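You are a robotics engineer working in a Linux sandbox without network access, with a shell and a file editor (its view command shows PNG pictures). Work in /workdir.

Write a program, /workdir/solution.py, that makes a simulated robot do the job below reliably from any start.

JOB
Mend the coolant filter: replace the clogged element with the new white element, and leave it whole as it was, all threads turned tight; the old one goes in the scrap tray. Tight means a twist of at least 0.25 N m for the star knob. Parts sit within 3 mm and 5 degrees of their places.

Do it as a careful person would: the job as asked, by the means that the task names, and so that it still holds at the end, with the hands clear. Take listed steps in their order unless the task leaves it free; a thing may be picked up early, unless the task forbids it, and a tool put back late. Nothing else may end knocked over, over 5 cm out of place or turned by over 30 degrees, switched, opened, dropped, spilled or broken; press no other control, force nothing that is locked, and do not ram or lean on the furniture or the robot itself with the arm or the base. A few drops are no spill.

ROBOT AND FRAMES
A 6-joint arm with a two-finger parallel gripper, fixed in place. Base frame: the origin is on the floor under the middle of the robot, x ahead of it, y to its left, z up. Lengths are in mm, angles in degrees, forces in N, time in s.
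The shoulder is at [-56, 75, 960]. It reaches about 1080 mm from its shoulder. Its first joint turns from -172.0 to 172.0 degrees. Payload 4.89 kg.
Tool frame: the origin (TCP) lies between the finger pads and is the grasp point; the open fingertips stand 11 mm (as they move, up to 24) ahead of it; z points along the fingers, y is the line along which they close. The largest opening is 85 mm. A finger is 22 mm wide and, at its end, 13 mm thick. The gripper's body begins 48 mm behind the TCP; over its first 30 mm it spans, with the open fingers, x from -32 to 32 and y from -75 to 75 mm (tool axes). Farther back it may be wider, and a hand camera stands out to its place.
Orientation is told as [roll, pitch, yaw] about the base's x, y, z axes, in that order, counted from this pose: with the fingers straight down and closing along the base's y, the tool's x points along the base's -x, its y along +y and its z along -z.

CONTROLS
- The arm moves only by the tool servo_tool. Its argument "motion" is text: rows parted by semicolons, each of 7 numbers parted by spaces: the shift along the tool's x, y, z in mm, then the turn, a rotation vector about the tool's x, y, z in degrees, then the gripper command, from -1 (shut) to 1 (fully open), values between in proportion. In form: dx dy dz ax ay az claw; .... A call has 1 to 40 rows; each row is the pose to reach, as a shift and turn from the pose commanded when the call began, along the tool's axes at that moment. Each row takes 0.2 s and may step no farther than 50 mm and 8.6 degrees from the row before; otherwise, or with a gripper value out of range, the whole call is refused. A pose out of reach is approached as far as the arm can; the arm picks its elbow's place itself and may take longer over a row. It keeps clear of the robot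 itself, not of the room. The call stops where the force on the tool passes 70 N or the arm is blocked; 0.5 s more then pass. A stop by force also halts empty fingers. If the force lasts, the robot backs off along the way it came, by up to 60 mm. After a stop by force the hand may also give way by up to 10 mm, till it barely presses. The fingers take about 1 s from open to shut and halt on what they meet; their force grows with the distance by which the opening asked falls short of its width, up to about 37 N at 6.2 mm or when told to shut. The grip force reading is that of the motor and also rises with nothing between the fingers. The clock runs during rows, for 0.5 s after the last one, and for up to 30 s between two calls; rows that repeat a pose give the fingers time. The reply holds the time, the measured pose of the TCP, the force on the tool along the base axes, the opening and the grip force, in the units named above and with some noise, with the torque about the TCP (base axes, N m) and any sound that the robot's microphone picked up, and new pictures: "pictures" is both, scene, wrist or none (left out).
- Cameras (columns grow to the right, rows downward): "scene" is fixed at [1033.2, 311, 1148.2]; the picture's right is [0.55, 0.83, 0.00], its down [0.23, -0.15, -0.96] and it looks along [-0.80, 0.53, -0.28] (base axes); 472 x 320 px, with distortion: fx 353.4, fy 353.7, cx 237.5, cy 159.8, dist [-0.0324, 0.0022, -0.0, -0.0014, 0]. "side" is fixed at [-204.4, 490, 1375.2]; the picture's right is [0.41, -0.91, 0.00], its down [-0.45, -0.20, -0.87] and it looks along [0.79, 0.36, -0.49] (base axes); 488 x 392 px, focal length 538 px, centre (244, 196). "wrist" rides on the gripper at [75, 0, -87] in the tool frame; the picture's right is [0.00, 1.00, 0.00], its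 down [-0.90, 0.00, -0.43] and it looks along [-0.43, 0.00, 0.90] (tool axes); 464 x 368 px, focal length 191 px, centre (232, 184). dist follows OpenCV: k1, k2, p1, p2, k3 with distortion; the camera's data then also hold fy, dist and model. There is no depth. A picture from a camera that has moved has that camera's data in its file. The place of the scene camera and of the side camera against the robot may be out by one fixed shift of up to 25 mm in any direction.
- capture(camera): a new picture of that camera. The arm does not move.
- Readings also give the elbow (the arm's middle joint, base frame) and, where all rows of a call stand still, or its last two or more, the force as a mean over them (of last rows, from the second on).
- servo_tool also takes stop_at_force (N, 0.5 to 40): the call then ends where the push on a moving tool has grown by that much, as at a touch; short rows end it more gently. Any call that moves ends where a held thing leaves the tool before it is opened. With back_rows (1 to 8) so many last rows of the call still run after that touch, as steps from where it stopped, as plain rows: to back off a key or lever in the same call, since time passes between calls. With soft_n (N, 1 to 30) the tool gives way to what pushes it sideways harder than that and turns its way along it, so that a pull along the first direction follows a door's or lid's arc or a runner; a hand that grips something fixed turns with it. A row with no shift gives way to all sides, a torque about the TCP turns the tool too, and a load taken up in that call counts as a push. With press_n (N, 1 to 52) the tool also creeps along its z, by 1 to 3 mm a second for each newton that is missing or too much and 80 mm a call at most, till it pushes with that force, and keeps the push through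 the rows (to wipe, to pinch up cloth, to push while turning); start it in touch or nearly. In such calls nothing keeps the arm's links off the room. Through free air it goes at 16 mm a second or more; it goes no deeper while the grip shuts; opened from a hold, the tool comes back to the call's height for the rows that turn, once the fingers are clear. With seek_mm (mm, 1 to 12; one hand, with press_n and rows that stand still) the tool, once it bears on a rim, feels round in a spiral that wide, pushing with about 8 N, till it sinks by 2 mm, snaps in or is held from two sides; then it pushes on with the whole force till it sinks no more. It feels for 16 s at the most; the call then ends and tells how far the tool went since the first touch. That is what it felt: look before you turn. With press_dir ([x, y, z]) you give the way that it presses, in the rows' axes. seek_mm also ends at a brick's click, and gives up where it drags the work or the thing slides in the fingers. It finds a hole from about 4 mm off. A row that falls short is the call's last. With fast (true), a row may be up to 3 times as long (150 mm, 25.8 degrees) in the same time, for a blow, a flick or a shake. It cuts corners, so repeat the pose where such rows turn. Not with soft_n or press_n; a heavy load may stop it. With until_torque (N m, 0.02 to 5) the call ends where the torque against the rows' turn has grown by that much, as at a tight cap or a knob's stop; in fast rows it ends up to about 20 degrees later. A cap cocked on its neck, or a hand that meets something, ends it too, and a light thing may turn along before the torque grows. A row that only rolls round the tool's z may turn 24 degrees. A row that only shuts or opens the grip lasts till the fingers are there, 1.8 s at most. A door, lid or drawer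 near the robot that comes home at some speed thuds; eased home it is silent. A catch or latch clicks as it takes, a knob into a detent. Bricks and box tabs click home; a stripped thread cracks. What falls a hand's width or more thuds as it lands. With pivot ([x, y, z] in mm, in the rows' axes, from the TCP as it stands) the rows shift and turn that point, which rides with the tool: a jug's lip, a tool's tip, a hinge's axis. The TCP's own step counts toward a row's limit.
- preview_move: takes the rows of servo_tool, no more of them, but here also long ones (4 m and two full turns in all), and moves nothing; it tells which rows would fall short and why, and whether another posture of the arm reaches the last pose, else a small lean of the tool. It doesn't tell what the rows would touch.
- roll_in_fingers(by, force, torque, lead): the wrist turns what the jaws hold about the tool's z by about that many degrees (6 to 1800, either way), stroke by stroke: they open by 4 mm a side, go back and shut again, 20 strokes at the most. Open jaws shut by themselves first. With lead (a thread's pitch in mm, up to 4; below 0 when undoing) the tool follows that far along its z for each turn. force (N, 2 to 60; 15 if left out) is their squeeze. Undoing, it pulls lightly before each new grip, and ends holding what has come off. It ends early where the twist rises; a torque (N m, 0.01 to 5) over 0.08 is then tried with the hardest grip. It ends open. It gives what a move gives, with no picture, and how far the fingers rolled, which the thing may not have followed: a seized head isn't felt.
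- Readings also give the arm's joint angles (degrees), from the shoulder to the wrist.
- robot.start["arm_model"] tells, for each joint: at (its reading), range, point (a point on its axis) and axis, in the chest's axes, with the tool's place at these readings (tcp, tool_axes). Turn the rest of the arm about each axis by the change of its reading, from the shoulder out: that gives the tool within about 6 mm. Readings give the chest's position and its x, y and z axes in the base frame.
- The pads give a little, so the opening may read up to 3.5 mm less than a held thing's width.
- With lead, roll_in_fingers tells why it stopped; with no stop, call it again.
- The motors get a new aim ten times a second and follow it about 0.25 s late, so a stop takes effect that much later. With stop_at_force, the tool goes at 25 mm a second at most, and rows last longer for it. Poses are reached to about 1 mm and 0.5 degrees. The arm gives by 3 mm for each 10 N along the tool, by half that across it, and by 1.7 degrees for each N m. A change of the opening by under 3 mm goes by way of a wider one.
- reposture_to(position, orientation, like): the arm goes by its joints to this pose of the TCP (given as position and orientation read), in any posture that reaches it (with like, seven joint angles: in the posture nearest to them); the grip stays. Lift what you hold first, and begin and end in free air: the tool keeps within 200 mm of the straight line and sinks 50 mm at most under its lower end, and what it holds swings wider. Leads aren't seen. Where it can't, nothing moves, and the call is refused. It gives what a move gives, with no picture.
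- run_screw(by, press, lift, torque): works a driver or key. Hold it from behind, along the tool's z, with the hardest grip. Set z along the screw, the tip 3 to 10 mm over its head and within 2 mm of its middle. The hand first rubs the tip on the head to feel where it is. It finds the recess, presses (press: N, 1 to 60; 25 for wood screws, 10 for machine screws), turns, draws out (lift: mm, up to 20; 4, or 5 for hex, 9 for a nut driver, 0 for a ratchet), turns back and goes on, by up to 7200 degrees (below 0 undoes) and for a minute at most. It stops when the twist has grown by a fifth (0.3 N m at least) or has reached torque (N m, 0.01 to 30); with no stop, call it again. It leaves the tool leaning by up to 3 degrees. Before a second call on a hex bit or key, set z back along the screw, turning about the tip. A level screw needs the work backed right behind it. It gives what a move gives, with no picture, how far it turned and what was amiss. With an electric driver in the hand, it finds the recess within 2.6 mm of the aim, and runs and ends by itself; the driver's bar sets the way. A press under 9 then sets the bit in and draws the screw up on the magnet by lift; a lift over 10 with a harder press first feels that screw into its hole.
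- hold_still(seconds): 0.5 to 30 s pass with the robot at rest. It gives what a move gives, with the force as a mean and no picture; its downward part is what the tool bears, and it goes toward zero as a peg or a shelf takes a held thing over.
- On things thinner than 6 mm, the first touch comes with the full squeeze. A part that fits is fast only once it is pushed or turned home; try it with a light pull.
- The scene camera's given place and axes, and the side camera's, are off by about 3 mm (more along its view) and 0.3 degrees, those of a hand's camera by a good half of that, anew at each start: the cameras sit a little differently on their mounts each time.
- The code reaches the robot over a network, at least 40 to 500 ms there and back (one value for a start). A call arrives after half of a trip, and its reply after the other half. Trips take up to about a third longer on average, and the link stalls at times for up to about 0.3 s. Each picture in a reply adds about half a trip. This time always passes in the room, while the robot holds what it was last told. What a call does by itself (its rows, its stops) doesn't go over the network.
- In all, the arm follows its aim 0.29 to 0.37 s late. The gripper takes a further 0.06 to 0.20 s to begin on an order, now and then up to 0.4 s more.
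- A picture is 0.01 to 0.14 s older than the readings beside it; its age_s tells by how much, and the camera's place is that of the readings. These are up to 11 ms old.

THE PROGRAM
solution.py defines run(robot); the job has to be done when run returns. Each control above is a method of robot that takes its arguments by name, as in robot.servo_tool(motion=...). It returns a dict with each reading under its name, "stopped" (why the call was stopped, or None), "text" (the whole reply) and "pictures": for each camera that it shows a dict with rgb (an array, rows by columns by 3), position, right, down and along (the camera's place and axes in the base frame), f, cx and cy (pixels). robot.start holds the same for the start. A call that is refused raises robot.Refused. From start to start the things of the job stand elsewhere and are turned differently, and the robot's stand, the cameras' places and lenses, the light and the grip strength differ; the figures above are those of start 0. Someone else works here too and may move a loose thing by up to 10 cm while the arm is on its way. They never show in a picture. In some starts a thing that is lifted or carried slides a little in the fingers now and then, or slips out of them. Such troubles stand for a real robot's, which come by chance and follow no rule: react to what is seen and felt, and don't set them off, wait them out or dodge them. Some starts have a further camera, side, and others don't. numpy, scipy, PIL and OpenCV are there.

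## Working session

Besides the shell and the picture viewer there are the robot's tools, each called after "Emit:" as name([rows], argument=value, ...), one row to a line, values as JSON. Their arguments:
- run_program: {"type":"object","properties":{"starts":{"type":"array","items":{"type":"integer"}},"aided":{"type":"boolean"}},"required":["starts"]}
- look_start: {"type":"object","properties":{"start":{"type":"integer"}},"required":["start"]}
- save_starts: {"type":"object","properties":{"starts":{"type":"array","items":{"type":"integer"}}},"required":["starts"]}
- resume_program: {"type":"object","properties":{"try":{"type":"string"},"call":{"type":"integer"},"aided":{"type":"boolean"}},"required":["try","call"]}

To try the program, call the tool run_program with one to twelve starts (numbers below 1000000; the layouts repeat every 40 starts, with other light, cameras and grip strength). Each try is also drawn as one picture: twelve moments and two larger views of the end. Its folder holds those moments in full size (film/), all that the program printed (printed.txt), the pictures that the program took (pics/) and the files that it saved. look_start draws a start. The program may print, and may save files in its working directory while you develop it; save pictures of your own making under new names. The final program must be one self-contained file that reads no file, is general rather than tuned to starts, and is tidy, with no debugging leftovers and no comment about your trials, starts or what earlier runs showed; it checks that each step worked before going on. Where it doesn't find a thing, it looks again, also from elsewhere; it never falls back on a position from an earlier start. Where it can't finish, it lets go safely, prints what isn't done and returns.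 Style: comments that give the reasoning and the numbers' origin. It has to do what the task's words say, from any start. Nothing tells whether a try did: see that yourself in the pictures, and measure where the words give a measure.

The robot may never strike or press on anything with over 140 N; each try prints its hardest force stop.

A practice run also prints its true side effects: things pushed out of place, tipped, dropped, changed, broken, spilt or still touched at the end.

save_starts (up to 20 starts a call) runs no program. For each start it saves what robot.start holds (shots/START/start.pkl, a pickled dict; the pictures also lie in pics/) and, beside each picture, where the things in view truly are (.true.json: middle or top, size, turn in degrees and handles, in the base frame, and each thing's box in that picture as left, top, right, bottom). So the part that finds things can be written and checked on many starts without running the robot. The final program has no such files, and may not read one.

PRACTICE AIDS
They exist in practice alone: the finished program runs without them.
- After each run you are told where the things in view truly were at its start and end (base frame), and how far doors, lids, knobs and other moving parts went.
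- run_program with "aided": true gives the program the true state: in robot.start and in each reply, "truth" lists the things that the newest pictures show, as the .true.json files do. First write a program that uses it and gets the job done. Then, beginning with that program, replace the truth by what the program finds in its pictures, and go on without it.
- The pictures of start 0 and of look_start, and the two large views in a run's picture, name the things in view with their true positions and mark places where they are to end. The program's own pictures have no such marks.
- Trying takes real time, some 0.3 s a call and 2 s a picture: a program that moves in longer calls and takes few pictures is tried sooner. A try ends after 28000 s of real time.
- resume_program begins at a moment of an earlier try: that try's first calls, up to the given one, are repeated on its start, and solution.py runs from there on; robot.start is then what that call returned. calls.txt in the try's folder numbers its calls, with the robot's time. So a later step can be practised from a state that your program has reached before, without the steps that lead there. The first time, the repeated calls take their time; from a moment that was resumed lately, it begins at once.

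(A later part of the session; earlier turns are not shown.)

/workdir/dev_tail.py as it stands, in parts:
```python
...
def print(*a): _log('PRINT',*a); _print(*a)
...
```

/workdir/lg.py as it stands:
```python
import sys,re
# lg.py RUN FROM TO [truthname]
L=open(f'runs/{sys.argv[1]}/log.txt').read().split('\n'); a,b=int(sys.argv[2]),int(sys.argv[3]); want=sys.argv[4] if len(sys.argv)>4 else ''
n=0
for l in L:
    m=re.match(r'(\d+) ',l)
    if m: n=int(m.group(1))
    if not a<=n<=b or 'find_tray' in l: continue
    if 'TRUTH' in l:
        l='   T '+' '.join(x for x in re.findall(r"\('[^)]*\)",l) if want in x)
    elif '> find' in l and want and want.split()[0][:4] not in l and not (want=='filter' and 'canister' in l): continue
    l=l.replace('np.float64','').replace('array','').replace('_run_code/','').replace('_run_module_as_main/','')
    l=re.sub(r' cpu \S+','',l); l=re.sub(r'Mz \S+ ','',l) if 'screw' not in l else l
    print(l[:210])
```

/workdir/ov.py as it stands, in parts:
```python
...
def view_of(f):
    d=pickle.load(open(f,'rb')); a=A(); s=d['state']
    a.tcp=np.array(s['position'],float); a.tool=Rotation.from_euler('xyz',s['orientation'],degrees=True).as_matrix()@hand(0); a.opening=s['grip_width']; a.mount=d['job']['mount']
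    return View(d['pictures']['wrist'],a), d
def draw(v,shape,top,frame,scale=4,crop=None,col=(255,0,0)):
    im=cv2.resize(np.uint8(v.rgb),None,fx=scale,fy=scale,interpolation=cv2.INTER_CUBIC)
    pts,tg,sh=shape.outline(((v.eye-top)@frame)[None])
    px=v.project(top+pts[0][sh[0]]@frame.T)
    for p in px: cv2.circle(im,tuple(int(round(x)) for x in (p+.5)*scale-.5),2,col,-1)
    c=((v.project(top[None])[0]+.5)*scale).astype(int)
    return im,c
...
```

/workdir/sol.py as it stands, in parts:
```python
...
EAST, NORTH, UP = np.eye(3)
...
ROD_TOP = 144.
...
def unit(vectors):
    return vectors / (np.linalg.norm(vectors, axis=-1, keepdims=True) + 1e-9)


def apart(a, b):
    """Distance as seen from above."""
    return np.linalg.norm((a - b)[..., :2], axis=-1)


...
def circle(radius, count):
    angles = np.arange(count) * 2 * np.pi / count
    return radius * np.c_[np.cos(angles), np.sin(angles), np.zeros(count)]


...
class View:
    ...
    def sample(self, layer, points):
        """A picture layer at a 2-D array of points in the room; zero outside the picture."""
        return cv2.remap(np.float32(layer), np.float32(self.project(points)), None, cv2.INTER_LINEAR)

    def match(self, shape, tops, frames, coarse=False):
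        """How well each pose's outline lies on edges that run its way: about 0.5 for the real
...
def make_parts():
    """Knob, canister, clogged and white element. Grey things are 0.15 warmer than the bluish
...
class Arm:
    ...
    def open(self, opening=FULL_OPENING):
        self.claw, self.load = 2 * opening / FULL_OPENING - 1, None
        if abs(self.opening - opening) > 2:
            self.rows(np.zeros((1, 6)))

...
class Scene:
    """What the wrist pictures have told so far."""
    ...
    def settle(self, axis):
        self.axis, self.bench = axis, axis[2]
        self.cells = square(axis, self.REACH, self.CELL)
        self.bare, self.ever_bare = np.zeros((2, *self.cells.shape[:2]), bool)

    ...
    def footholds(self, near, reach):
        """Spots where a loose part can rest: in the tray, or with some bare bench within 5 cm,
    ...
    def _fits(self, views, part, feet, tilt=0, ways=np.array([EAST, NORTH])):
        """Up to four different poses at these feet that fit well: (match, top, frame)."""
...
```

Emit:
run_program(starts=[25,27,28,29,30,31,32,33,35,36,37,39], aided=true)

```text
start 25: the program ran to its end; ended at 463 s after 214 calls; force stops 0; side effects: none; picture: runs/019_start25/film.png
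truly, at the start (base frame, mm): white element middle [432.0, 714.0, 776.0], turned 80.0 degrees; filter canister middle [530.0, 645.0, 827.0], turned 0.0 degrees; star knob middle [530.0, 645.0, 887.0], turned 0.0 degrees; filter scrap tray top [700.0, 655.0, 744.0], turned 0.0 degrees; brass valve middle [884.0, -75.0, 872.0], turned -130.0 degrees
truly, at the end (base frame, mm): white element middle [530.0, 646.0, 822.0], turned 57.0 degrees; filter canister middle [530.0, 644.0, 827.0], turned 1.0 degrees; star knob middle [530.0, 645.0, 887.0], turned -160.0 degrees; clogged element middle [695.0, 655.0, 780.0], turned -7.0 degrees; filter scrap tray top [700.0, 655.0, 744.0], turned 0.0 degrees; scrap tray middle [700.0, 655.0, 755.0], turned 0.0 degrees; yellow-ringed collet middle [615.0, 845.0, 760.0], turned -2.0 degrees; red-ringed collet middle [375.0, 785.0, 760.0], turned -2.0 degrees
The filter is mended.

start 27: the program ran to its end; ended at 444 s after 215 calls; force stops 0; side effects: none; picture: runs/019_start27/film.png
truly, at the start (base frame, mm): white element middle [420.0, 638.0, 776.0], turned -115.0 degrees; filter canister middle [430.0, 745.0, 827.0], turned 0.0 degrees; star knob middle [430.0, 745.0, 887.0], turned 0.0 degrees; filter scrap tray top [600.0, 755.0, 744.0], turned 0.0 degrees
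truly, at the end (base frame, mm): white element middle [431.0, 746.0, 822.0], turned -102.0 degrees; filter canister middle [430.0, 744.0, 827.0], turned -5.0 degrees; star knob middle [430.0, 745.0, 887.0], turned -150.0 degrees; clogged element middle [600.0, 758.0, 780.0], turned -9.0 degrees; filter scrap tray top [600.0, 755.0, 744.0], turned 0.0 degrees; scrap tray middle [600.0, 755.0, 755.0], turned 0.0 degrees; yellow-ringed collet middle [515.0, 945.0, 760.0], turned -2.0 degrees
The filter is mended.

start 28: the program ran to its end; ended at 412 s after 213 calls; force stops 0; side effects: none; picture: runs/019_start28/film.png
truly, at the start (base frame, mm): white element middle [387.0, 736.0, 776.0], turned -108.0 degrees; filter canister middle [380.0, 595.0, 827.0], turned 0.0 degrees; star knob middle [380.0, 595.0, 887.0], turned 0.0 degrees; filter scrap tray top [550.0, 605.0, 744.0], turned 0.0 degrees; red-ringed collet middle [225.0, 735.0, 760.0], turned -2.0 degrees; black air tube middle [90.0, 607.0, 743.0]
truly, at the end (base frame, mm): white element middle [381.0, 594.0, 822.0], turned -99.0 degrees; filter canister middle [380.0, 596.0, 827.0], turned 0.0 degrees; star knob middle [380.0, 595.0, 887.0], turned -153.0 degrees; clogged element middle [548.0, 605.0, 780.0], turned -11.0 degrees; filter scrap tray top [550.0, 605.0, 744.0], turned 0.0 degrees; scrap tray middle [550.0, 605.0, 755.0], turned 0.0 degrees; yellow-ringed collet middle [465.0, 795.0, 760.0], turned -2.0 degrees
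The filter is mended.

start 29: the program ran to its end; ended at 407 s after 214 calls; force stops 0; side effects: none; picture: runs/019_start29/film.png
truly, at the start (base frame, mm): white element middle [549.0, -501.0, 776.0], turned -53.0 degrees; filter canister middle [645.0, -480.0, 827.0], turned -90.0 degrees; star knob middle [645.0, -480.0, 887.0], turned -90.0 degrees; filter scrap tray top [655.0, -650.0, 744.0], turned -90.0 degrees; black air tube middle [657.0, -190.0, 743.0]
truly, at the end (base frame, mm): white element middle [646.0, -481.0, 822.0], turned -47.0 degrees; filter canister middle [644.0, -480.0, 827.0], turned -89.0 degrees; star knob middle [645.0, -480.0, 887.0], turned 105.0 degrees; clogged element middle [658.0, -649.0, 780.0], turned -98.0 degrees; filter scrap tray top [655.0, -650.0, 744.0], turned -90.0 degrees; scrap tray middle [655.0, -650.0, 755.0], turned -90.0 degrees; yellow-ringed collet middle [845.0, -565.0, 760.0], turned -92.0 degrees; red-ringed collet middle [785.0, -325.0, 760.0], turned -92.0 degrees
The filter is mended.

start 30: the program ran to its end; ended at 443 s after 216 calls; force stops 0; side effects: none; picture: runs/019_start30/film.png
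truly, at the start (base frame, mm): white element middle [614.0, 382.0, 776.0], turned -122.0 degrees; filter canister middle [760.0, 223.0, 827.0], turned -45.0 degrees; star knob middle [760.0, 223.0, 887.0], turned -45.0 degrees; filter scrap tray top [887.0, 110.0, 744.0], turned -45.0 degrees
truly, at the end (base frame, mm): white element middle [759.0, 222.0, 822.0], turned -124.0 degrees; filter canister middle [761.0, 223.0, 827.0], turned -45.0 degrees; star knob middle [760.0, 223.0, 887.0], turned 165.0 degrees; clogged element middle [889.0, 113.0, 780.0], turned -54.0 degrees; filter scrap tray top [888.0, 110.0, 744.0], turned -45.0 degrees; scrap tray middle [888.0, 110.0, 755.0], turned -45.0 degrees; yellow-ringed collet middle [962.0, 304.0, 760.0], turned -47.0 degrees
The filter is mended.

start 31: the program ran to its end; ended at 473 s after 204 calls; force stops 0; side effects: none; picture: runs/019_start31/film.png
truly, at the start (base frame, mm): white element middle [306.0, 643.0, 776.0], turned 159.0 degrees; filter canister middle [430.0, 645.0, 827.0], turned 0.0 degrees; star knob middle [430.0, 645.0, 887.0], turned 0.0 degrees; filter scrap tray top [600.0, 655.0, 744.0], turned 0.0 degrees; brass valve middle [784.0, -75.0, 872.0], turned -130.0 degrees
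truly, at the end (base frame, mm): white element middle [430.0, 646.0, 822.0], turned 165.0 degrees; filter canister middle [517.0, 546.0, 787.0], turned -4.0 degrees; star knob middle [365.0, 756.0, 753.0], turned -97.0 degrees; clogged element middle [597.0, 656.0, 780.0], turned -2.0 degrees; filter scrap tray top [600.0, 655.0, 744.0], turned 0.0 degrees; scrap tray middle [600.0, 655.0, 755.0], turned 0.0 degrees; yellow-ringed collet middle [515.0, 845.0, 760.0], turned -2.0 degrees; red-ringed collet middle [275.0, 785.0, 760.0], turned -2.0 degrees; black air tube middle [140.0, 657.0, 743.0]; filter leaflet middle [452.0, 994.0, 873.0], turned -1.0 degrees; black tube plug middle [159.0, 791.0, 747.0], turned 0.0 degrees
The canister: it slipped out of the fingers; looking again.
Stopped, as the canister was not found. Not done: fit the canister, tighten the knob, check that the clogged element is still in the tray.

start 32: the program ran to its end; ended at 486 s after 214 calls; force stops 0; side effects: none; picture: runs/019_start32/film.png
truly, at the start (base frame, mm): white element middle [230.0, 719.0, 776.0], turned -74.0 degrees; filter canister middle [380.0, 645.0, 827.0], turned 0.0 degrees; star knob middle [380.0, 645.0, 887.0], turned 0.0 degrees; filter scrap tray top [550.0, 655.0, 744.0], turned 0.0 degrees; black air tube middle [90.0, 657.0, 743.0]
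truly, at the end (base frame, mm): white element middle [380.0, 646.0, 822.0], turned -71.0 degrees; filter canister middle [380.0, 646.0, 827.0], turned 2.0 degrees; star knob middle [380.0, 645.0, 887.0], turned -151.0 degrees; clogged element middle [548.0, 656.0, 780.0], turned -11.0 degrees; filter scrap tray top [550.0, 655.0, 744.0], turned 0.0 degrees; scrap tray middle [550.0, 655.0, 755.0], turned 0.0 degrees; yellow-ringed collet middle [465.0, 845.0, 760.0], turned -2.0 degrees
The filter is mended.

start 33: the program ran to its end; ended at 457 s after 197 calls; force stops 0; side effects: none; picture: runs/019_start33/film.png
truly, at the start (base frame, mm): white element middle [324.0, 612.0, 776.0], turned -61.0 degrees; filter canister middle [530.0, 645.0, 827.0], turned 0.0 degrees; star knob middle [530.0, 645.0, 887.0], turned 0.0 degrees; filter scrap tray top [700.0, 655.0, 744.0], turned 0.0 degrees
truly, at the end (base frame, mm): white element middle [530.0, 644.0, 822.0], turned -75.0 degrees; filter canister middle [439.0, 548.0, 787.0], turned 9.0 degrees; star knob middle [405.0, 709.0, 753.0], turned -70.0 degrees; clogged element middle [698.0, 657.0, 780.0], turned -8.0 degrees; filter scrap tray top [700.0, 655.0, 744.0], turned 0.0 degrees; red-ringed collet middle [375.0, 785.0, 760.0], turned -2.0 degrees; black air tube middle [240.0, 657.0, 743.0]; black tube plug middle [259.0, 791.0, 747.0], turned 0.0 degrees; green air tube middle [168.0, 662.0, 743.0]; black tube plug middle [221.0, 791.0, 747.0], turned 0.0 degrees; scrap tray middle [700.0, 655.0, 755.0], turned 0.0 degrees; green tube plug middle [187.0, 791.0, 747.0], turned 0.0 degrees; yellow-ringed collet middle [615.0, 845.0, 760.0], turned -2.0 degrees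; green tube plug middle [149.0, 791.0, 747.0], turned 0.0 degrees; filter leaflet middle [481.0, 997.0, 873.0], turned -4.0 degrees
The canister: it slipped out of the fingers; looking again.
Looking for the canister: no pose gives that view.
Stopped, as the canister was not found. Not done: fit the canister, tighten the knob, check that the clogged element is still in the tray.

start 35: the program ran to its end; ended at 414 s after 213 calls; force stops 0; side effects: none; picture: runs/019_start35/film.png
truly, at the start (base frame, mm): white element middle [701.0, 331.0, 776.0], turned 109.0 degrees; filter canister middle [795.0, 188.0, 827.0], turned -45.0 degrees; star knob middle [795.0, 188.0, 887.0], turned -45.0 degrees; filter scrap tray top [923.0, 74.0, 744.0], turned -45.0 degrees; black air tube middle [598.0, 401.0, 743.0]
truly, at the end (base frame, mm): white element middle [794.0, 187.0, 822.0], turned 119.0 degrees; filter canister middle [795.0, 187.0, 827.0], turned -45.0 degrees; star knob middle [795.0, 188.0, 887.0], turned 159.0 degrees; clogged element middle [925.0, 77.0, 780.0], turned -54.0 degrees; filter scrap tray top [923.0, 74.0, 744.0], turned -45.0 degrees; scrap tray middle [923.0, 74.0, 755.0], turned -45.0 degrees; yellow-ringed collet middle [997.0, 269.0, 760.0], turned -47.0 degrees
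The filter is mended.

start 36: the program ran to its end; ended at 462 s after 214 calls; force stops 0; side effects: none; picture: runs/019_start36/film.png
truly, at the start (base frame, mm): white element middle [196.0, 624.0, 776.0], turned -77.0 degrees; filter canister middle [380.0, 645.0, 827.0], turned 0.0 degrees; star knob middle [380.0, 645.0, 887.0], turned 0.0 degrees; filter scrap tray top [550.0, 655.0, 744.0], turned 0.0 degrees
truly, at the end (base frame, mm): white element middle [381.0, 645.0, 822.0], turned -75.0 degrees; filter canister middle [380.0, 644.0, 827.0], turned 0.0 degrees; star knob middle [380.0, 645.0, 887.0], turned -150.0 degrees; clogged element middle [548.0, 655.0, 780.0], turned -11.0 degrees; filter scrap tray top [551.0, 655.0, 744.0], turned 0.0 degrees; scrap tray middle [551.0, 655.0, 755.0], turned 0.0 degrees; yellow-ringed collet middle [465.0, 845.0, 760.0], turned -2.0 degrees
The filter is mended.

start 37: the program ran to its end; ended at 535 s after 202 calls; force stops 0; side effects: none; picture: runs/019_start37/film.png
truly, at the start (base frame, mm): white element middle [342.0, 659.0, 776.0], turned 113.0 degrees; filter canister middle [430.0, 745.0, 827.0], turned 0.0 degrees; star knob middle [430.0, 745.0, 887.0], turned 0.0 degrees; filter scrap tray top [600.0, 755.0, 744.0], turned 0.0 degrees; green air tube middle [68.0, 762.0, 743.0]; black air tube middle [140.0, 757.0, 743.0]
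truly, at the end (base frame, mm): white element middle [429.0, 744.0, 822.0], turned 136.0 degrees; filter canister middle [502.0, 645.0, 787.0], turned -9.0 degrees; star knob middle [253.0, 753.0, 753.0], turned -104.0 degrees; clogged element middle [602.0, 756.0, 780.0], turned -9.0 degrees; filter scrap tray top [600.0, 755.0, 744.0], turned 0.0 degrees; scrap tray middle [600.0, 755.0, 755.0], turned 0.0 degrees; yellow-ringed collet middle [515.0, 945.0, 760.0], turned -2.0 degrees; red-ringed collet middle [275.0, 885.0, 760.0], turned -2.0 degrees; black air tube middle [140.0, 757.0, 743.0]; filter leaflet middle [404.0, 1074.0, 873.0], turned -1.0 degrees; black tube plug middle [159.0, 891.0, 747.0], turned 0.0 degrees
The canister: it is no longer where it was; looking again.
Stopped, as the canister was not found. Not done: fit the canister, tighten the knob, check that the clogged element is still in the tray.

start 39: the program ran to its end; ended at 446 s after 230 calls; force stops 0; side effects: none; picture: runs/019_start39/film.png
truly, at the start (base frame, mm): white element middle [555.0, -542.0, 776.0], turned -37.0 degrees; filter canister middle [645.0, -530.0, 827.0], turned -90.0 degrees; star knob middle [645.0, -530.0, 887.0], turned -90.0 degrees; filter scrap tray top [655.0, -700.0, 744.0], turned -90.0 degrees; black air tube middle [657.0, -240.0, 743.0]; green air tube middle [662.0, -168.0, 743.0]
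truly, at the end (base frame, mm): white element middle [646.0, -531.0, 822.0], turned -11.0 degrees; filter canister middle [645.0, -531.0, 827.0], turned -89.0 degrees; star knob middle [645.0, -530.0, 887.0], turned 105.0 degrees; clogged element middle [657.0, -697.0, 780.0], turned -97.0 degrees; filter scrap tray top [655.0, -700.0, 744.0], turned -90.0 degrees; scrap tray middle [655.0, -700.0, 755.0], turned -90.0 degrees; yellow-ringed collet middle [845.0, -615.0, 760.0], turned -92.0 degrees; red-ringed collet middle [785.0, -375.0, 760.0], turned -92.0 degrees
The white element: it is no longer where it was; looking again.
The filter is mended.
```

```bash
cd /workdir && for s in 31 33 37; do echo == $s; grep -n -A22 "PRINT The canister" runs/019_start$s/log.txt | grep -v "find_tray\|TRUTH\|star knob\|white el\|clogged" | cut -c1-220 | head -16; grep "find_anyhow" runs/019_start$s/log.txt | cut -c1-200 | head -4; done
```

```text
== 31
252:PRINT The canister: it slipped out of the fingers; looking again.
253-146 _run_code/recover/open 305.6 [516.7, 543.7, 919.6] [0.0, 0.1, 65.4] F [-0.03, 0.17, -0.03] Mz 0.02 w 59.7 
254-147 recover/rise/move 306.9 [516.3, 543.4, 944.5] [0.0, 0.1, 65.4] F [-0.3, 0.3, -0.1] Mz 0.04 w 59.9 
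255-148 survey/look_at/move 308.5 [490.0, 516.7, 1077.0] [0.1, 0.0, 49.9] F [-0.9, -0.5, 0.5] Mz -0.01 w 59.9 
256-149 survey/look_at/look 309.6 [490.1, 516.9, 1077.0] [0.1, 0.1, 50.0] F [-0.18, 0.06, 0.28] Mz 0.0 w 59.8 
261-   > find ('canister', np.True_, 130, array([515.9, 545. , 833.5]), 'tilt', 0, '', 'spin', 5, False, 0.44) cpu 0.4
262-150 examine/look_at/move 312.7 [489.2, 510.0, 947.1] [0.0, -10.0, 50.0] F [1.4, 1.0, 0.9] Mz 0.03 w 59.8 
263-151 examine/look_at/look 313.8 [489.3, 510.0, 947.3] [0.0, -10.0, 50.0] F [-0.09, 0.16, 0.06] Mz 0.02 w 59.8 
265-152 examine/look_at/move 317.9 [558.1, 538.2, 947.7] [-0.4, -9.8, 170.3] F [0.8, 0.1, -0.8] Mz -0.01 w 60.1 
266-153 examine/look_at/look 318.9 [558.1, 538.2, 947.7] [-0.4, -9.8, 170.2] F [-0.07, -0.07, -0.02] Mz 0.02 w 60.1 
268-154 examine/look_at/move 324.1 [518.5, 569.9, 947.8] [-0.7, -9.9, 4.7] F [0.0, -0.2, 0.4] Mz -0.01 w 60.1 
269-155 examine/look_at/move 326.8 [500.8, 584.4, 947.6] [-0.1, -10.1, -70.0] F [0.8, 0.0, 0.1] Mz -0.02 w 59.4 
270-156 examine/look_at/look 327.8 [500.9, 584.3, 947.6] [-0.1, -10.1, -69.8] F [-0.14, -0.11, 0.14] Mz 0.02 w 59.4 
272-   > find_anyhow ('canister', np.False_, 21, array([515.9, 545. , 833.5]), 'foot', array([515.8, 545. , 739.4]), 'tilt', 0, '', 'spin', 5, None) cpu 1.3
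273-157 survey/look_at/move 334.2 [534.7, 536.6, 1044.4] [0.0, -2.3, 85.5] F [0.0, 0.1, -0.2] Mz 0.04 w 60.0 
274-158 survey/look_at/move 336.5 [546.1, 519.4, 1078.2] [0.2, -0.1, 139.8] F [0.3, 0.2, 0.2] Mz 0.0 w 60.0 
   > find_anyhow ('canister', np.False_, 21, array([515.9, 545. , 833.5]), 'foot', array([515.8, 545. , 739.4]), 'tilt', 0, '', 'spin', 5, None) cpu 1.3
   > find_anyhow ('canister', np.False_, 21, array([516.5, 545.7, 833.4]), 'foot', array([516.5, 545.7, 739.4]), 'tilt', 0, '', 'spin', 5, None) cpu 1.1
   > find_anyhow ('canister', False, 21, array([514.4, 545.3, 833.4]), 'foot', array([514.4, 545.3, 739.4]), 'tilt', 0, '', 'spin', 5, None) cpu 0.2
   > find_anyhow ('canister', np.False_, 21, array([516. , 545.1, 833.4]), 'foot', array([515.9, 545.1, 739.4]), 'tilt', 0, '', 'spin', 5, None) cpu 1.8
== 33
256:PRINT The canister: it slipped out of the fingers; looking again.
257-146 _run_code/recover/open 304.2 [438.1, 545.3, 924.8] [0.1, -0.4, 55.4] F [-0.05, 0.05, -0.08] Mz 0.0 w 60.0 
258-147 recover/rise/move 305.2 [437.7, 545.4, 943.5] [0.1, -0.4, 55.4] F [0.5, -0.1, -0.3] Mz -0.01 w 60.0 
259-148 survey/look_at/move 306.9 [418.0, 515.7, 1078.4] [-0.1, -0.1, 55.4] F [-0.7, 0.3, -0.2] Mz -0.03 w 60.0 
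260-149 survey/look_at/look 307.9 [417.8, 515.8, 1078.7] [-0.1, -0.1, 55.4] F [-0.06, 0.21, 0.03] Mz 0.02 w 60.0 
267-   > find ('canister', np.True_, 130, array([438.3, 547.1, 833.2]), 'tilt', 0, '', 'spin', 1, False, 0.41) cpu 0.3
268-150 examine/look_at/move 311.3 [413.3, 510.6, 945.3] [0.3, -9.8, 55.4] F [0.3, -0.3, -0.6] Mz 0.01 w 60.0 
269-151 examine/look_at/look 312.4 [413.3, 510.5, 945.3] [0.3, -9.9, 55.4] F [-0.2, -0.21, 0.03] Mz 0.0 w 60.0 
271-152 examine/look_at/move 316.4 [478.5, 546.1, 949.3] [-0.1, -9.6, 175.5] F [-0.1, 0.4, -0.1] Mz -0.03 w 60.0 
272-153 examine/look_at/look 317.5 [478.8, 546.3, 949.1] [-0.1, -9.6, 175.3] F [-0.03, -0.1, 0.15] Mz -0.02 w 60.0 
274-154 examine/look_at/move 322.5 [438.4, 573.8, 946.7] [0.0, -9.5, 9.8] F [0.2, -0.2, 1.0] Mz -0.01 w 60.0 
275-155 examine/look_at/move 325.2 [420.7, 584.6, 946.7] [-0.4, -10.1, -64.6] F [-0.2, 0.4, -1.1] Mz 0.02 w 60.0 
276-156 examine/look_at/look 326.2 [420.9, 584.2, 946.7] [-0.5, -10.1, -64.5] F [-0.23, 0.03, 0.05] Mz 0.0 w 60.0 
278-   > find_anyhow ('canister', np.False_, 21, array([438.3, 547.1, 833.2]), 'foot', array([438. , 547.1, 739. ]), 'tilt', 0, '', 'spin', 1, None) cpu 1.4
   > find_anyhow ('canister', np.False_, 21, array([438.3, 547.1, 833.2]), 'foot', array([438. , 547.1, 739. ]), 'tilt', 0, '', 'spin', 1, None) cpu 1.4
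   > find_anyhow ('canister', np.False_, 21, array([438.7, 548. , 833.1]), 'foot', array([438.6, 547.9, 739. ]), 'tilt', 0, '', 'spin', 1, None) cpu 1.3
   > find_anyhow ('canister', np.False_, 21, array([436.9, 548.1, 833. ]), 'foot', array([436.9, 548.1, 739. ]), 'tilt', 0, '', 'spin', 1, None) cpu 1.7
   > find_anyhow ('canister', np.False_, 21, array([438.4, 547.1, 833. ]), 'foot', array([438.4, 547.1, 739. ]), 'tilt', 0, '', 'spin', 1, None) cpu 1.6
== 37
259:PRINT The canister: it is no longer where it was; looking again.
260-145 recover/rise/move 353.1 [502.2, 642.8, 946.2] [0.0, -0.1, 55.7] F [-0.5, 0.2, -0.4] Mz -0.02 w 77.9 
261-146 survey/look_at/move 354.9 [479.8, 613.4, 1074.7] [0.0, -0.2, 55.7] F [-0.8, 0.4, -0.6] Mz 0.0 w 77.9 
262-147 survey/look_at/look 356.2 [479.7, 613.5, 1074.9] [0.0, -0.1, 55.7] F [0.12, 0.13, 0.2] Mz -0.01 w 77.9 
267-   > find ('canister', np.True_, 130, array([501.8, 645. , 833.5]), 'tilt', 1, '', 'spin', -8, False, 0.44) cpu 0.3
268-148 examine/look_at/move 359.9 [477.1, 610.1, 949.6] [-0.1, -9.9, 55.3] F [-0.4, -0.6, -0.6] Mz 0.02 w 77.9 
269-149 examine/look_at/look 361.1 [477.3, 610.2, 949.6] [-0.1, -10.0, 55.3] F [-0.18, 0.15, 0.14] Mz -0.02 w 77.9 
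271-150 examine/look_at/move 365.6 [542.8, 642.3, 946.8] [0.1, -9.9, 175.6] F [0.0, -0.4, -0.5] Mz -0.02 w 77.9 
272-151 examine/look_at/look 366.9 [542.8, 642.3, 946.9] [0.0, -9.8, 175.7] F [0.02, 0.14, 0.12] Mz -0.04 w 77.9 
274-152 examine/look_at/move 372.2 [501.7, 670.7, 947.9] [0.0, -9.7, 10.0] F [-0.2, -0.4, -0.2] Mz -0.01 w 77.9 
275-153 examine/look_at/move 375.1 [482.9, 682.0, 947.4] [-0.1, -9.9, -64.4] F [0.6, -0.1, -0.7] Mz -0.02 w 77.9 
276-154 examine/look_at/look 376.3 [482.9, 681.9, 947.5] [-0.2, -9.9, -64.4] F [-0.19, 0.31, 0.04] Mz 0.0 w 77.9 
278-   > find_anyhow ('canister', np.False_, 21, array([501.8, 645. , 833.5]), 'foot', array([501.4, 644.8, 739.2]), 'tilt', 1, '', 'spin', -8, None) cpu 1.2
279-155 survey/look_at/move 382.9 [521.5, 639.0, 1044.3] [-0.2, -2.3, 91.2] F [0.3, -0.7, 0.5] Mz 0.0 w 77.9 
280-156 survey/look_at/move 385.3 [534.5, 623.8, 1077.3] [0.0, 0.0, 145.4] F [-0.4, -0.5, 0.1] Mz 0.02 w 77.9 
281-157 survey/look_at/look 386.6 [534.5, 623.8, 1077.2] [0.0, 0.0, 145.4] F [-0.15, -0.27, -0.01] Mz -0.01 w 77.9 
   > find_anyhow ('canister', np.False_, 21, array([501.8, 645. , 833.5]), 'foot', array([501.4, 644.8, 739.2]), 'tilt', 1, '', 'spin', -8, None) cpu 1.2
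   > find_anyhow ('canister', np.False_, 21, array([501.4, 644.5, 833.4]), 'foot', array([501.2, 644.2, 739.2]), 'tilt', 0, '', 'spin', -8, None) cpu 0.9
   > find_anyhow ('canister', np.False_, 21, array([502. , 644.5, 833.3]), 'foot', array([501.9, 644.7, 739.2]), 'tilt', 0, '', 'spin', -8, None) cpu 1.6
   > find_anyhow ('canister', np.False_, 21, array([503.7, 646.9, 833.4]), 'foot', array([503.5, 646.9, 739.2]), 'tilt', 0, '', 'spin', -8, None) cpu 2.4
```

```bash
cd /workdir && python lg.py 019_start31 136 146 filter; python lg.py 019_start37 139 145 filter; ls runs/019_start37 | tr '\n' ' '
```

```text
136 look_at/rise/move 286.3 [429.0, 645.1, 944.7] [-0.3, 0.0, 60.3] F [0.1, -0.8, 0.0] w 61.8 
137 survey/look_at/move 288.1 [493.3, 514.0, 1078.1] [0.3, 0.1, 50.0] F [0.0, 0.6, 0.1] w 61.8 
138 survey/look_at/look 289.2 [493.3, 514.2, 1078.0] [0.1, 0.3, 50.0] F [-0.06, -0.07, -0.08] w 61.8 
   T ('filter c', [516.0, 544.0, 787.0], 0)
   > find ('canister', np.True_, 130, ([515.6, 542.9, 833.4]), 'tilt', 0, '', 'spin', 5, False, 0.42)
   > posture ('canister', 15, 0, 'room', (17.7))
139 grip/open 292.2 [493.3, 514.3, 1078.0] [0.1, 0.3, 50.0] F [-0.4, 0.21, -0.07] w 77.6 
140 grip/travel/move 293.9 [514.9, 543.1, 945.8] [0.2, -0.3, 64.9] F [-1.0, -0.2, 0.1] w 77.6 
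141 grip/travel/move 295.1 [515.1, 542.9, 868.1] [-0.2, 0.0, 64.9] F [0.1, 0.1, 0.4] w 77.6 
142 grip/look 296.2 [515.0, 542.8, 867.7] [-0.2, 0.0, 64.9] F [0.33, -0.08, -0.29] w 77.6 
   T ('filter c', [516.0, 544.0, 787.0], 0)
   > find ('canister', np.True_, 12, ([516. , 544.1, 833.4]), 'tilt', 0, '', 'spin', 5, False, 0.44)
143 grip/take/move 299.3 [516.8, 543.7, 817.5] [0.1, 0.4, 65.4] F [-0.4, -0.4, 0.1] w 77.6 
144 grip/take/shut 301.6 [516.8, 543.8, 817.6] [0.1, 0.4, 65.4] F [0.07, 0.21, 0.03] w 55.7 
145 lift/rise/move 303.8 [516.7, 543.5, 919.1] [0.0, 0.1, 65.4] F [-0.4, -0.3, 1.2] w 0.0 ['stopped in row 7: the held thing left the tool; the commande']
PRINT The canister: it slipped out of the fingers; looking again.
146 recover/open 305.6 [516.7, 543.7, 919.6] [0.0, 0.1, 65.4] F [-0.03, 0.17, -0.03] w 59.7 
139 survey/look_at/move 340.8 [480.4, 613.9, 1075.1] [0.3, 0.2, 55.2] F [0.4, -0.3, -0.7] w 62.1 
140 survey/look_at/look 342.0 [480.5, 614.0, 1075.0] [0.2, 0.3, 55.2] F [0.06, 0.04, 0.0] w 62.1 
   T ('filter c', [502.0, 645.0, 787.0], 0)
   > find ('canister', np.True_, 130, ([501.4, 644.9, 833.2]), 'tilt', 0, '', 'spin', -8, False, 0.43)
   > posture ('canister', 0, 0, 'room', (13.8))
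141 grip/open 345.9 [480.5, 614.0, 1075.1] [0.2, 0.3, 55.2] F [-0.15, -0.12, 0.17] w 77.9 
142 grip/travel/move 347.8 [503.0, 645.6, 946.9] [0.0, 0.0, 55.7] F [0.3, 0.6, -0.4] w 77.9 
143 grip/travel/move 349.2 [500.9, 644.0, 868.6] [0.0, 0.0, 55.7] F [-0.4, 0.0, -0.4] w 77.9 
144 grip/look 350.5 [500.9, 644.0, 868.6] [0.0, -0.1, 55.7] F [0.1, 0.0, -0.19] w 77.9 
   T ('filter c', [502.0, 645.0, 787.0], 0)
   > find ('canister', np.False_, 12, ([501.4, 644.9, 833.2]), 'tilt', 0, '', 'spin', -8, False, None)
   > find ('canister', np.False_, 130, ([501.4, 644.9, 833.2]), 'tilt', 0, '', 'spin', -8, False, None)
PRINT The canister: it is no longer where it was; looking again.
145 recover/rise/move 353.1 [502.2, 642.8, 946.2] [0.0, -0.1, 55.7] F [-0.5, 0.2, -0.4] w 77.9 
002_look_at.pkl 004_look_at.pkl 006_look_at.pkl 008_look_at.pkl 010_look_at.pkl 012_look_at.pkl 014_look_at.pkl 016_look_at.pkl 018_look_at.pkl 022_grip.pkl 068_check_hold.pkl 070_check_hold.pkl 073_check_hold.pkl 076__run_code.pkl 079_look_at.pkl 083_grip.pkl 087_check_hold.pkl 089_check_hold.pkl 092_check_hold.pkl 095__run_code.pkl 098_look_at.pkl 100_look_at.pkl 104_grip.pkl 108_check_hold.pkl 110_check_hold.pkl 112_check_hold.pkl 114_check_hold.pkl 117_scrap_clogged.pkl 120_look_at.pkl 123_grip.pkl 127_check_hold.pkl 129_check_hold.pkl 132_check_hold.pkl 136__run_code.pkl 137_seated.pkl 140_look_at.pkl 144_grip.pkl 147_look_at.pkl 149_look_at.pkl 151_look_at.pkl 154_look_at.pkl 157_look_at.pkl 159_look_at.pkl 161_look_at.pkl 164_look_at.pkl 166_look_at.pkl 168_look_at.pkl 170_look_at.pkl 173_look_at.pkl 175_look_at.pkl 177_look_at.pkl 179_look_at.pkl 182_look_at.pkl 184_look_at.pkl 186_look_at.pkl 188_look_at.pkl 191_look_at.pkl 193_look_at.pkl 195_look_at.pkl 197_look_at.pkl 199_look_at.pkl 202_look_at.pkl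 calls.txt film film.png log.txt pics printed.txt solution.py start.pkl 
```

```bash
cd /workdir && cat > t13.py <<'EOF'
from ov import *
import glob
fs=['runs/019_start37/149_look_at.pkl','runs/019_start37/151_look_at.pkl','runs/019_start37/154_look_at.pkl']+glob.glob('runs/019_start37/144_*.pkl')
ims=[]
for f in fs:
    v,d=view_of(f); p=make_parts()[1]
    top=np.array([502,645,834.])
    print(f,v.match(p.shape,top[None],np.eye(3)), (np.median(v.sample(v.tint,(top+circle(12,8))[None]),axis=1)-d['job']['tint']).round(2))
    im,c=draw(v,p.shape,top,np.eye(3),scale=3 if '144' in f else 5)
    ims.append(cv2.getRectSubPix(im,(450,600),(float(c[0]),float(c[1]+60))))
cv2.imwrite('v/m.png',np.hstack(ims)[...,::-1])
EOF
python t13.py
```

```text
runs/019_start37/149_look_at.pkl [0.41306075] [[ 0.2   0.01 -0.16]]
runs/019_start37/151_look_at.pkl [0.50391325] [[ 0.16 -0.03  0.43]]
runs/019_start37/154_look_at.pkl [0.4267739] [[ 0.18  0.   -0.13]]
runs/019_start37/144_grip.pkl [0.26746462] [[ 0.2   0.01 -0.25]]
```

View /workdir/v/m.png

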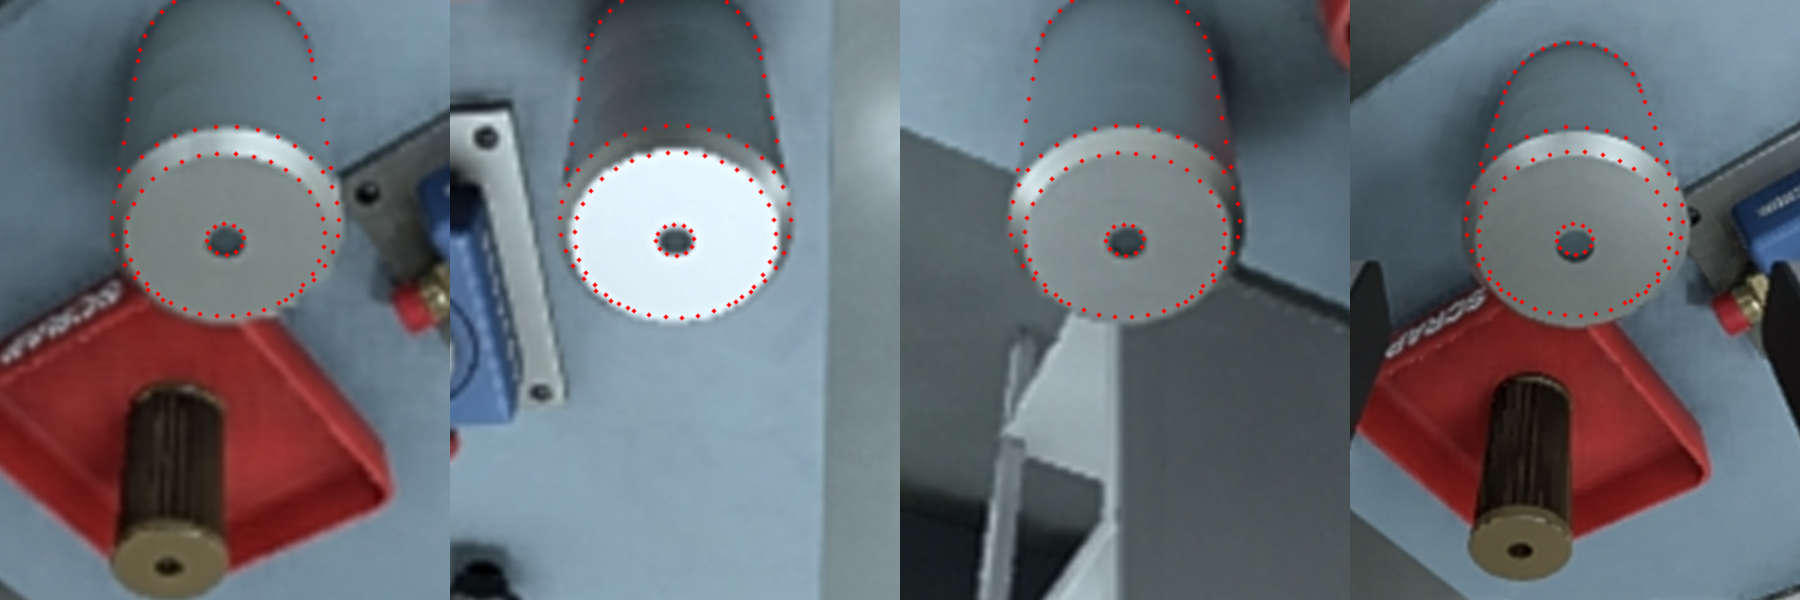

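```bash
cd /workdir && python - <<'EOF'
import glob,re,collections,numpy as np
S=collections.defaultdict(list)
for f in sorted(glob.glob('runs/01[679]_start*/log.txt')):
    last=''
    for l in open(f):
        m=re.match(r'\d+ (\S+)',l)
        if m: last=m.group(1)
        m=re.search(r"> find \('([^']*)', (\S+), (\d+), .*, (True|False), ([\d.]+|None)\)",l)
        if m:
            kind='far' if 'survey' in last else 'close'
            S[(m.group(1),kind,m.group(4))].append(float(m.group(5)) if m.group(5)!='None' else -1)
for k,v in sorted(S.items()):
    v=np.array(v); g=np.sort(v[v>0]); print(k,len(v),'miss',(v<0).sum(),g[:6],np.median(g) if len(g) else '')
EOF
cat > t13.py <<'EOF'
from ov import *
v,d=view_of('runs/019_start37/144_grip.pkl'); sc=Scene(); sc.settle(d['job']['axis']); sc.tint=d['job']['tint']; sc.tray=d['job']['tray']; sc.bare[:]=True
p=sc.parts[1]
for s,t,f in sc._fits([v],p,sc.footholds(np.array([502,645,740.]),130)): print(round(s,3),t.round(1))
print(v.rgb.mean(), sc.tint)
EOF
python t13.py
```

```text
('canister', 'close', 'False') 85 miss 18 [0.32 0.32 0.32 0.32 0.33 0.34] 0.41
('canister', 'close', 'True') 100 miss 0 [0.32 0.32 0.33 0.33 0.34 0.34] 0.38
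('canister', 'far', 'False') 189 miss 15 [0.33 0.34 0.35 0.35 0.35 0.35] 0.43
('canister', 'far', 'True') 39 miss 1 [0.33 0.35 0.35 0.35 0.36 0.36] 0.405
('clogged element', 'close', 'False') 40 miss 0 [0.34 0.34 0.36 0.37 0.38 0.38] 0.42
('clogged element', 'close', 'True') 36 miss 0 [0.34 0.39 0.39 0.39 0.4  0.4 ] 0.44
('clogged element', 'far', 'False') 220 miss 83 [0.35 0.35 0.36 0.36 0.36 0.37] 0.46
('clogged element', 'far', 'True') 36 miss 0 [0.38 0.4  0.41 0.42 0.43 0.44] 0.48
('star knob', 'close', 'False') 67 miss 0 [0.46 0.49 0.49 0.5  0.51 0.51] 0.56
('star knob', 'close', 'True') 98 miss 0 [0.5  0.51 0.51 0.52 0.52 0.52] 0.56
('star knob', 'far', 'False') 250 miss 18 [0.41 0.43 0.43 0.44 0.45 0.45] 0.56
('star knob', 'far', 'True') 36 miss 0 [0.53 0.57 0.57 0.58 0.6  0.6 ] 0.63
('white element', 'close', 'False') 43 miss 2 [0.38 0.4  0.4  0.41 0.41 0.42] 0.46
('white element', 'close', 'True') 70 miss 1 [0.32 0.32 0.33 0.33 0.33 0.33] 0.37
('white element', 'far', 'False') 249 miss 26 [0.44 0.44 0.44 0.48 0.48 0.49] 0.56
('white element', 'far', 'True') 1 miss 0 [0.53] 0.53
0.293 [503.6 646.3 833.2]
88.99625 [-0.26757863  0.03949707  5.080523  ]
```

```bash
cd /workdir && cat > t14.py <<'EOF'
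# false on-rod scores, and false scores right at the last place after the part has gone
from ov import *
import glob,collections,sys
NM={'canister':'filter canister'}
R=collections.defaultdict(list)
for run in sorted(glob.glob('runs/019_start*'))[:12]:
    for f in sorted(glob.glob(run+'/*_*.pkl')):
        if 'check_hold' in f: continue
        v,d=view_of(f); j=d['job']
        if j['axis'] is None or apart(v.tcp,j['axis'])>150: continue
        sc=Scene(); sc.settle(j['axis']); sc.tint=j['tint']
        kind='close' if v.tcp[2]<980 else 'far'
        T={t['name']:np.array(t['centre'],float) for t in d['truth'] if 'centre' in t}
        onrod=[n for n in ('star knob','filter canister','white element','clogged element') if n in T and apart(T[n],sc.axis)<5]
        for p in sc.parts:
            n=NM.get(p.name,p.name)
            if n in onrod or 'star knob' in onrod or ('filter canister' in onrod and 'element' in n): continue
            feet = sc.axis + np.arange(p.seat - p.height - 4, ROD_TOP + 3, 2)[:, None] * UP
            ways = np.array([UP, unit(np.cross(v.eye - sc.axis, UP))])
            b=max([s for s,t,fr in sc._fits([v],p,feet,ways=ways) if apart(t,sc.axis)<3 and t[2]>sc.bench+p.seat-10],default=0)
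            R[(p.name,kind)].append((round(b,2),f[5:],onrod))
for k,v in R.items():
    v.sort(reverse=True); print(k,len(v),v[:3])
EOF
time python t14.py
```

```text
('star knob', 'close') 150 [(np.float64(0.14), '019_start37/104_grip.pkl', ['clogged element']), (np.float64(0.14), '019_start29/104_grip.pkl', ['clogged element']), (np.float64(0.11), '019_start31/103_grip.pkl', ['clogged element'])]
('star knob', 'far') 52 [(np.float64(0.14), '019_start33/188_look_at.pkl', ['white element']), (np.float64(0.12), '019_start36/159_look_at.pkl', ['filter canister', 'white element']), (np.float64(0.1), '019_start37/193_look_at.pkl', ['white element'])]
('canister', 'far') 39 [(np.float64(0.24), '019_start37/166_look_at.pkl', ['white element']), (np.float64(0.17), '019_start29/139_look_at.pkl', ['white element']), (np.float64(0.16), '019_start25/099_look_at.pkl', ['clogged element'])]
('white element', 'far') 20 [(np.float64(0.51), '019_start35/098_look_at.pkl', ['clogged element']), (np.float64(0.13), '019_start27/119_look_at.pkl', []), (np.float64(0.09), '019_start28/099_look_at.pkl', ['clogged element'])]
('canister', 'close') 100 [(np.float64(0.15), '019_start37/154_look_at.pkl', ['white element']), (np.float64(0.15), '019_start35/135_seated.pkl', ['white element']), (np.float64(0.15), '019_start33/134__run_code.pkl', ['white element'])]
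('white element', 'close') 32 [(np.float64(0.45), '019_start32/103_grip.pkl', ['clogged element']), (np.float64(0.15), '019_start30/105_grip.pkl', ['clogged element']), (np.float64(0.13), '019_start37/104_grip.pkl', ['clogged element'])]
('clogged element', 'far') 26 [(0, '019_start39/155_look_at.pkl', ['white element']), (0, '019_start39/126_look_at.pkl', []), (0, '019_start39/120_look_at.pkl', [])]
('clogged element', 'close') 78 [(np.float64(0.16), '019_start33/156_look_at.pkl', ['white element']), (0, '019_start39/159_grip.pkl', ['white element']), (0, '019_start39/152_seated.pkl', ['white element'])]
real	0m52.872s
user	0m48.998s
sys	0m3.919s
```

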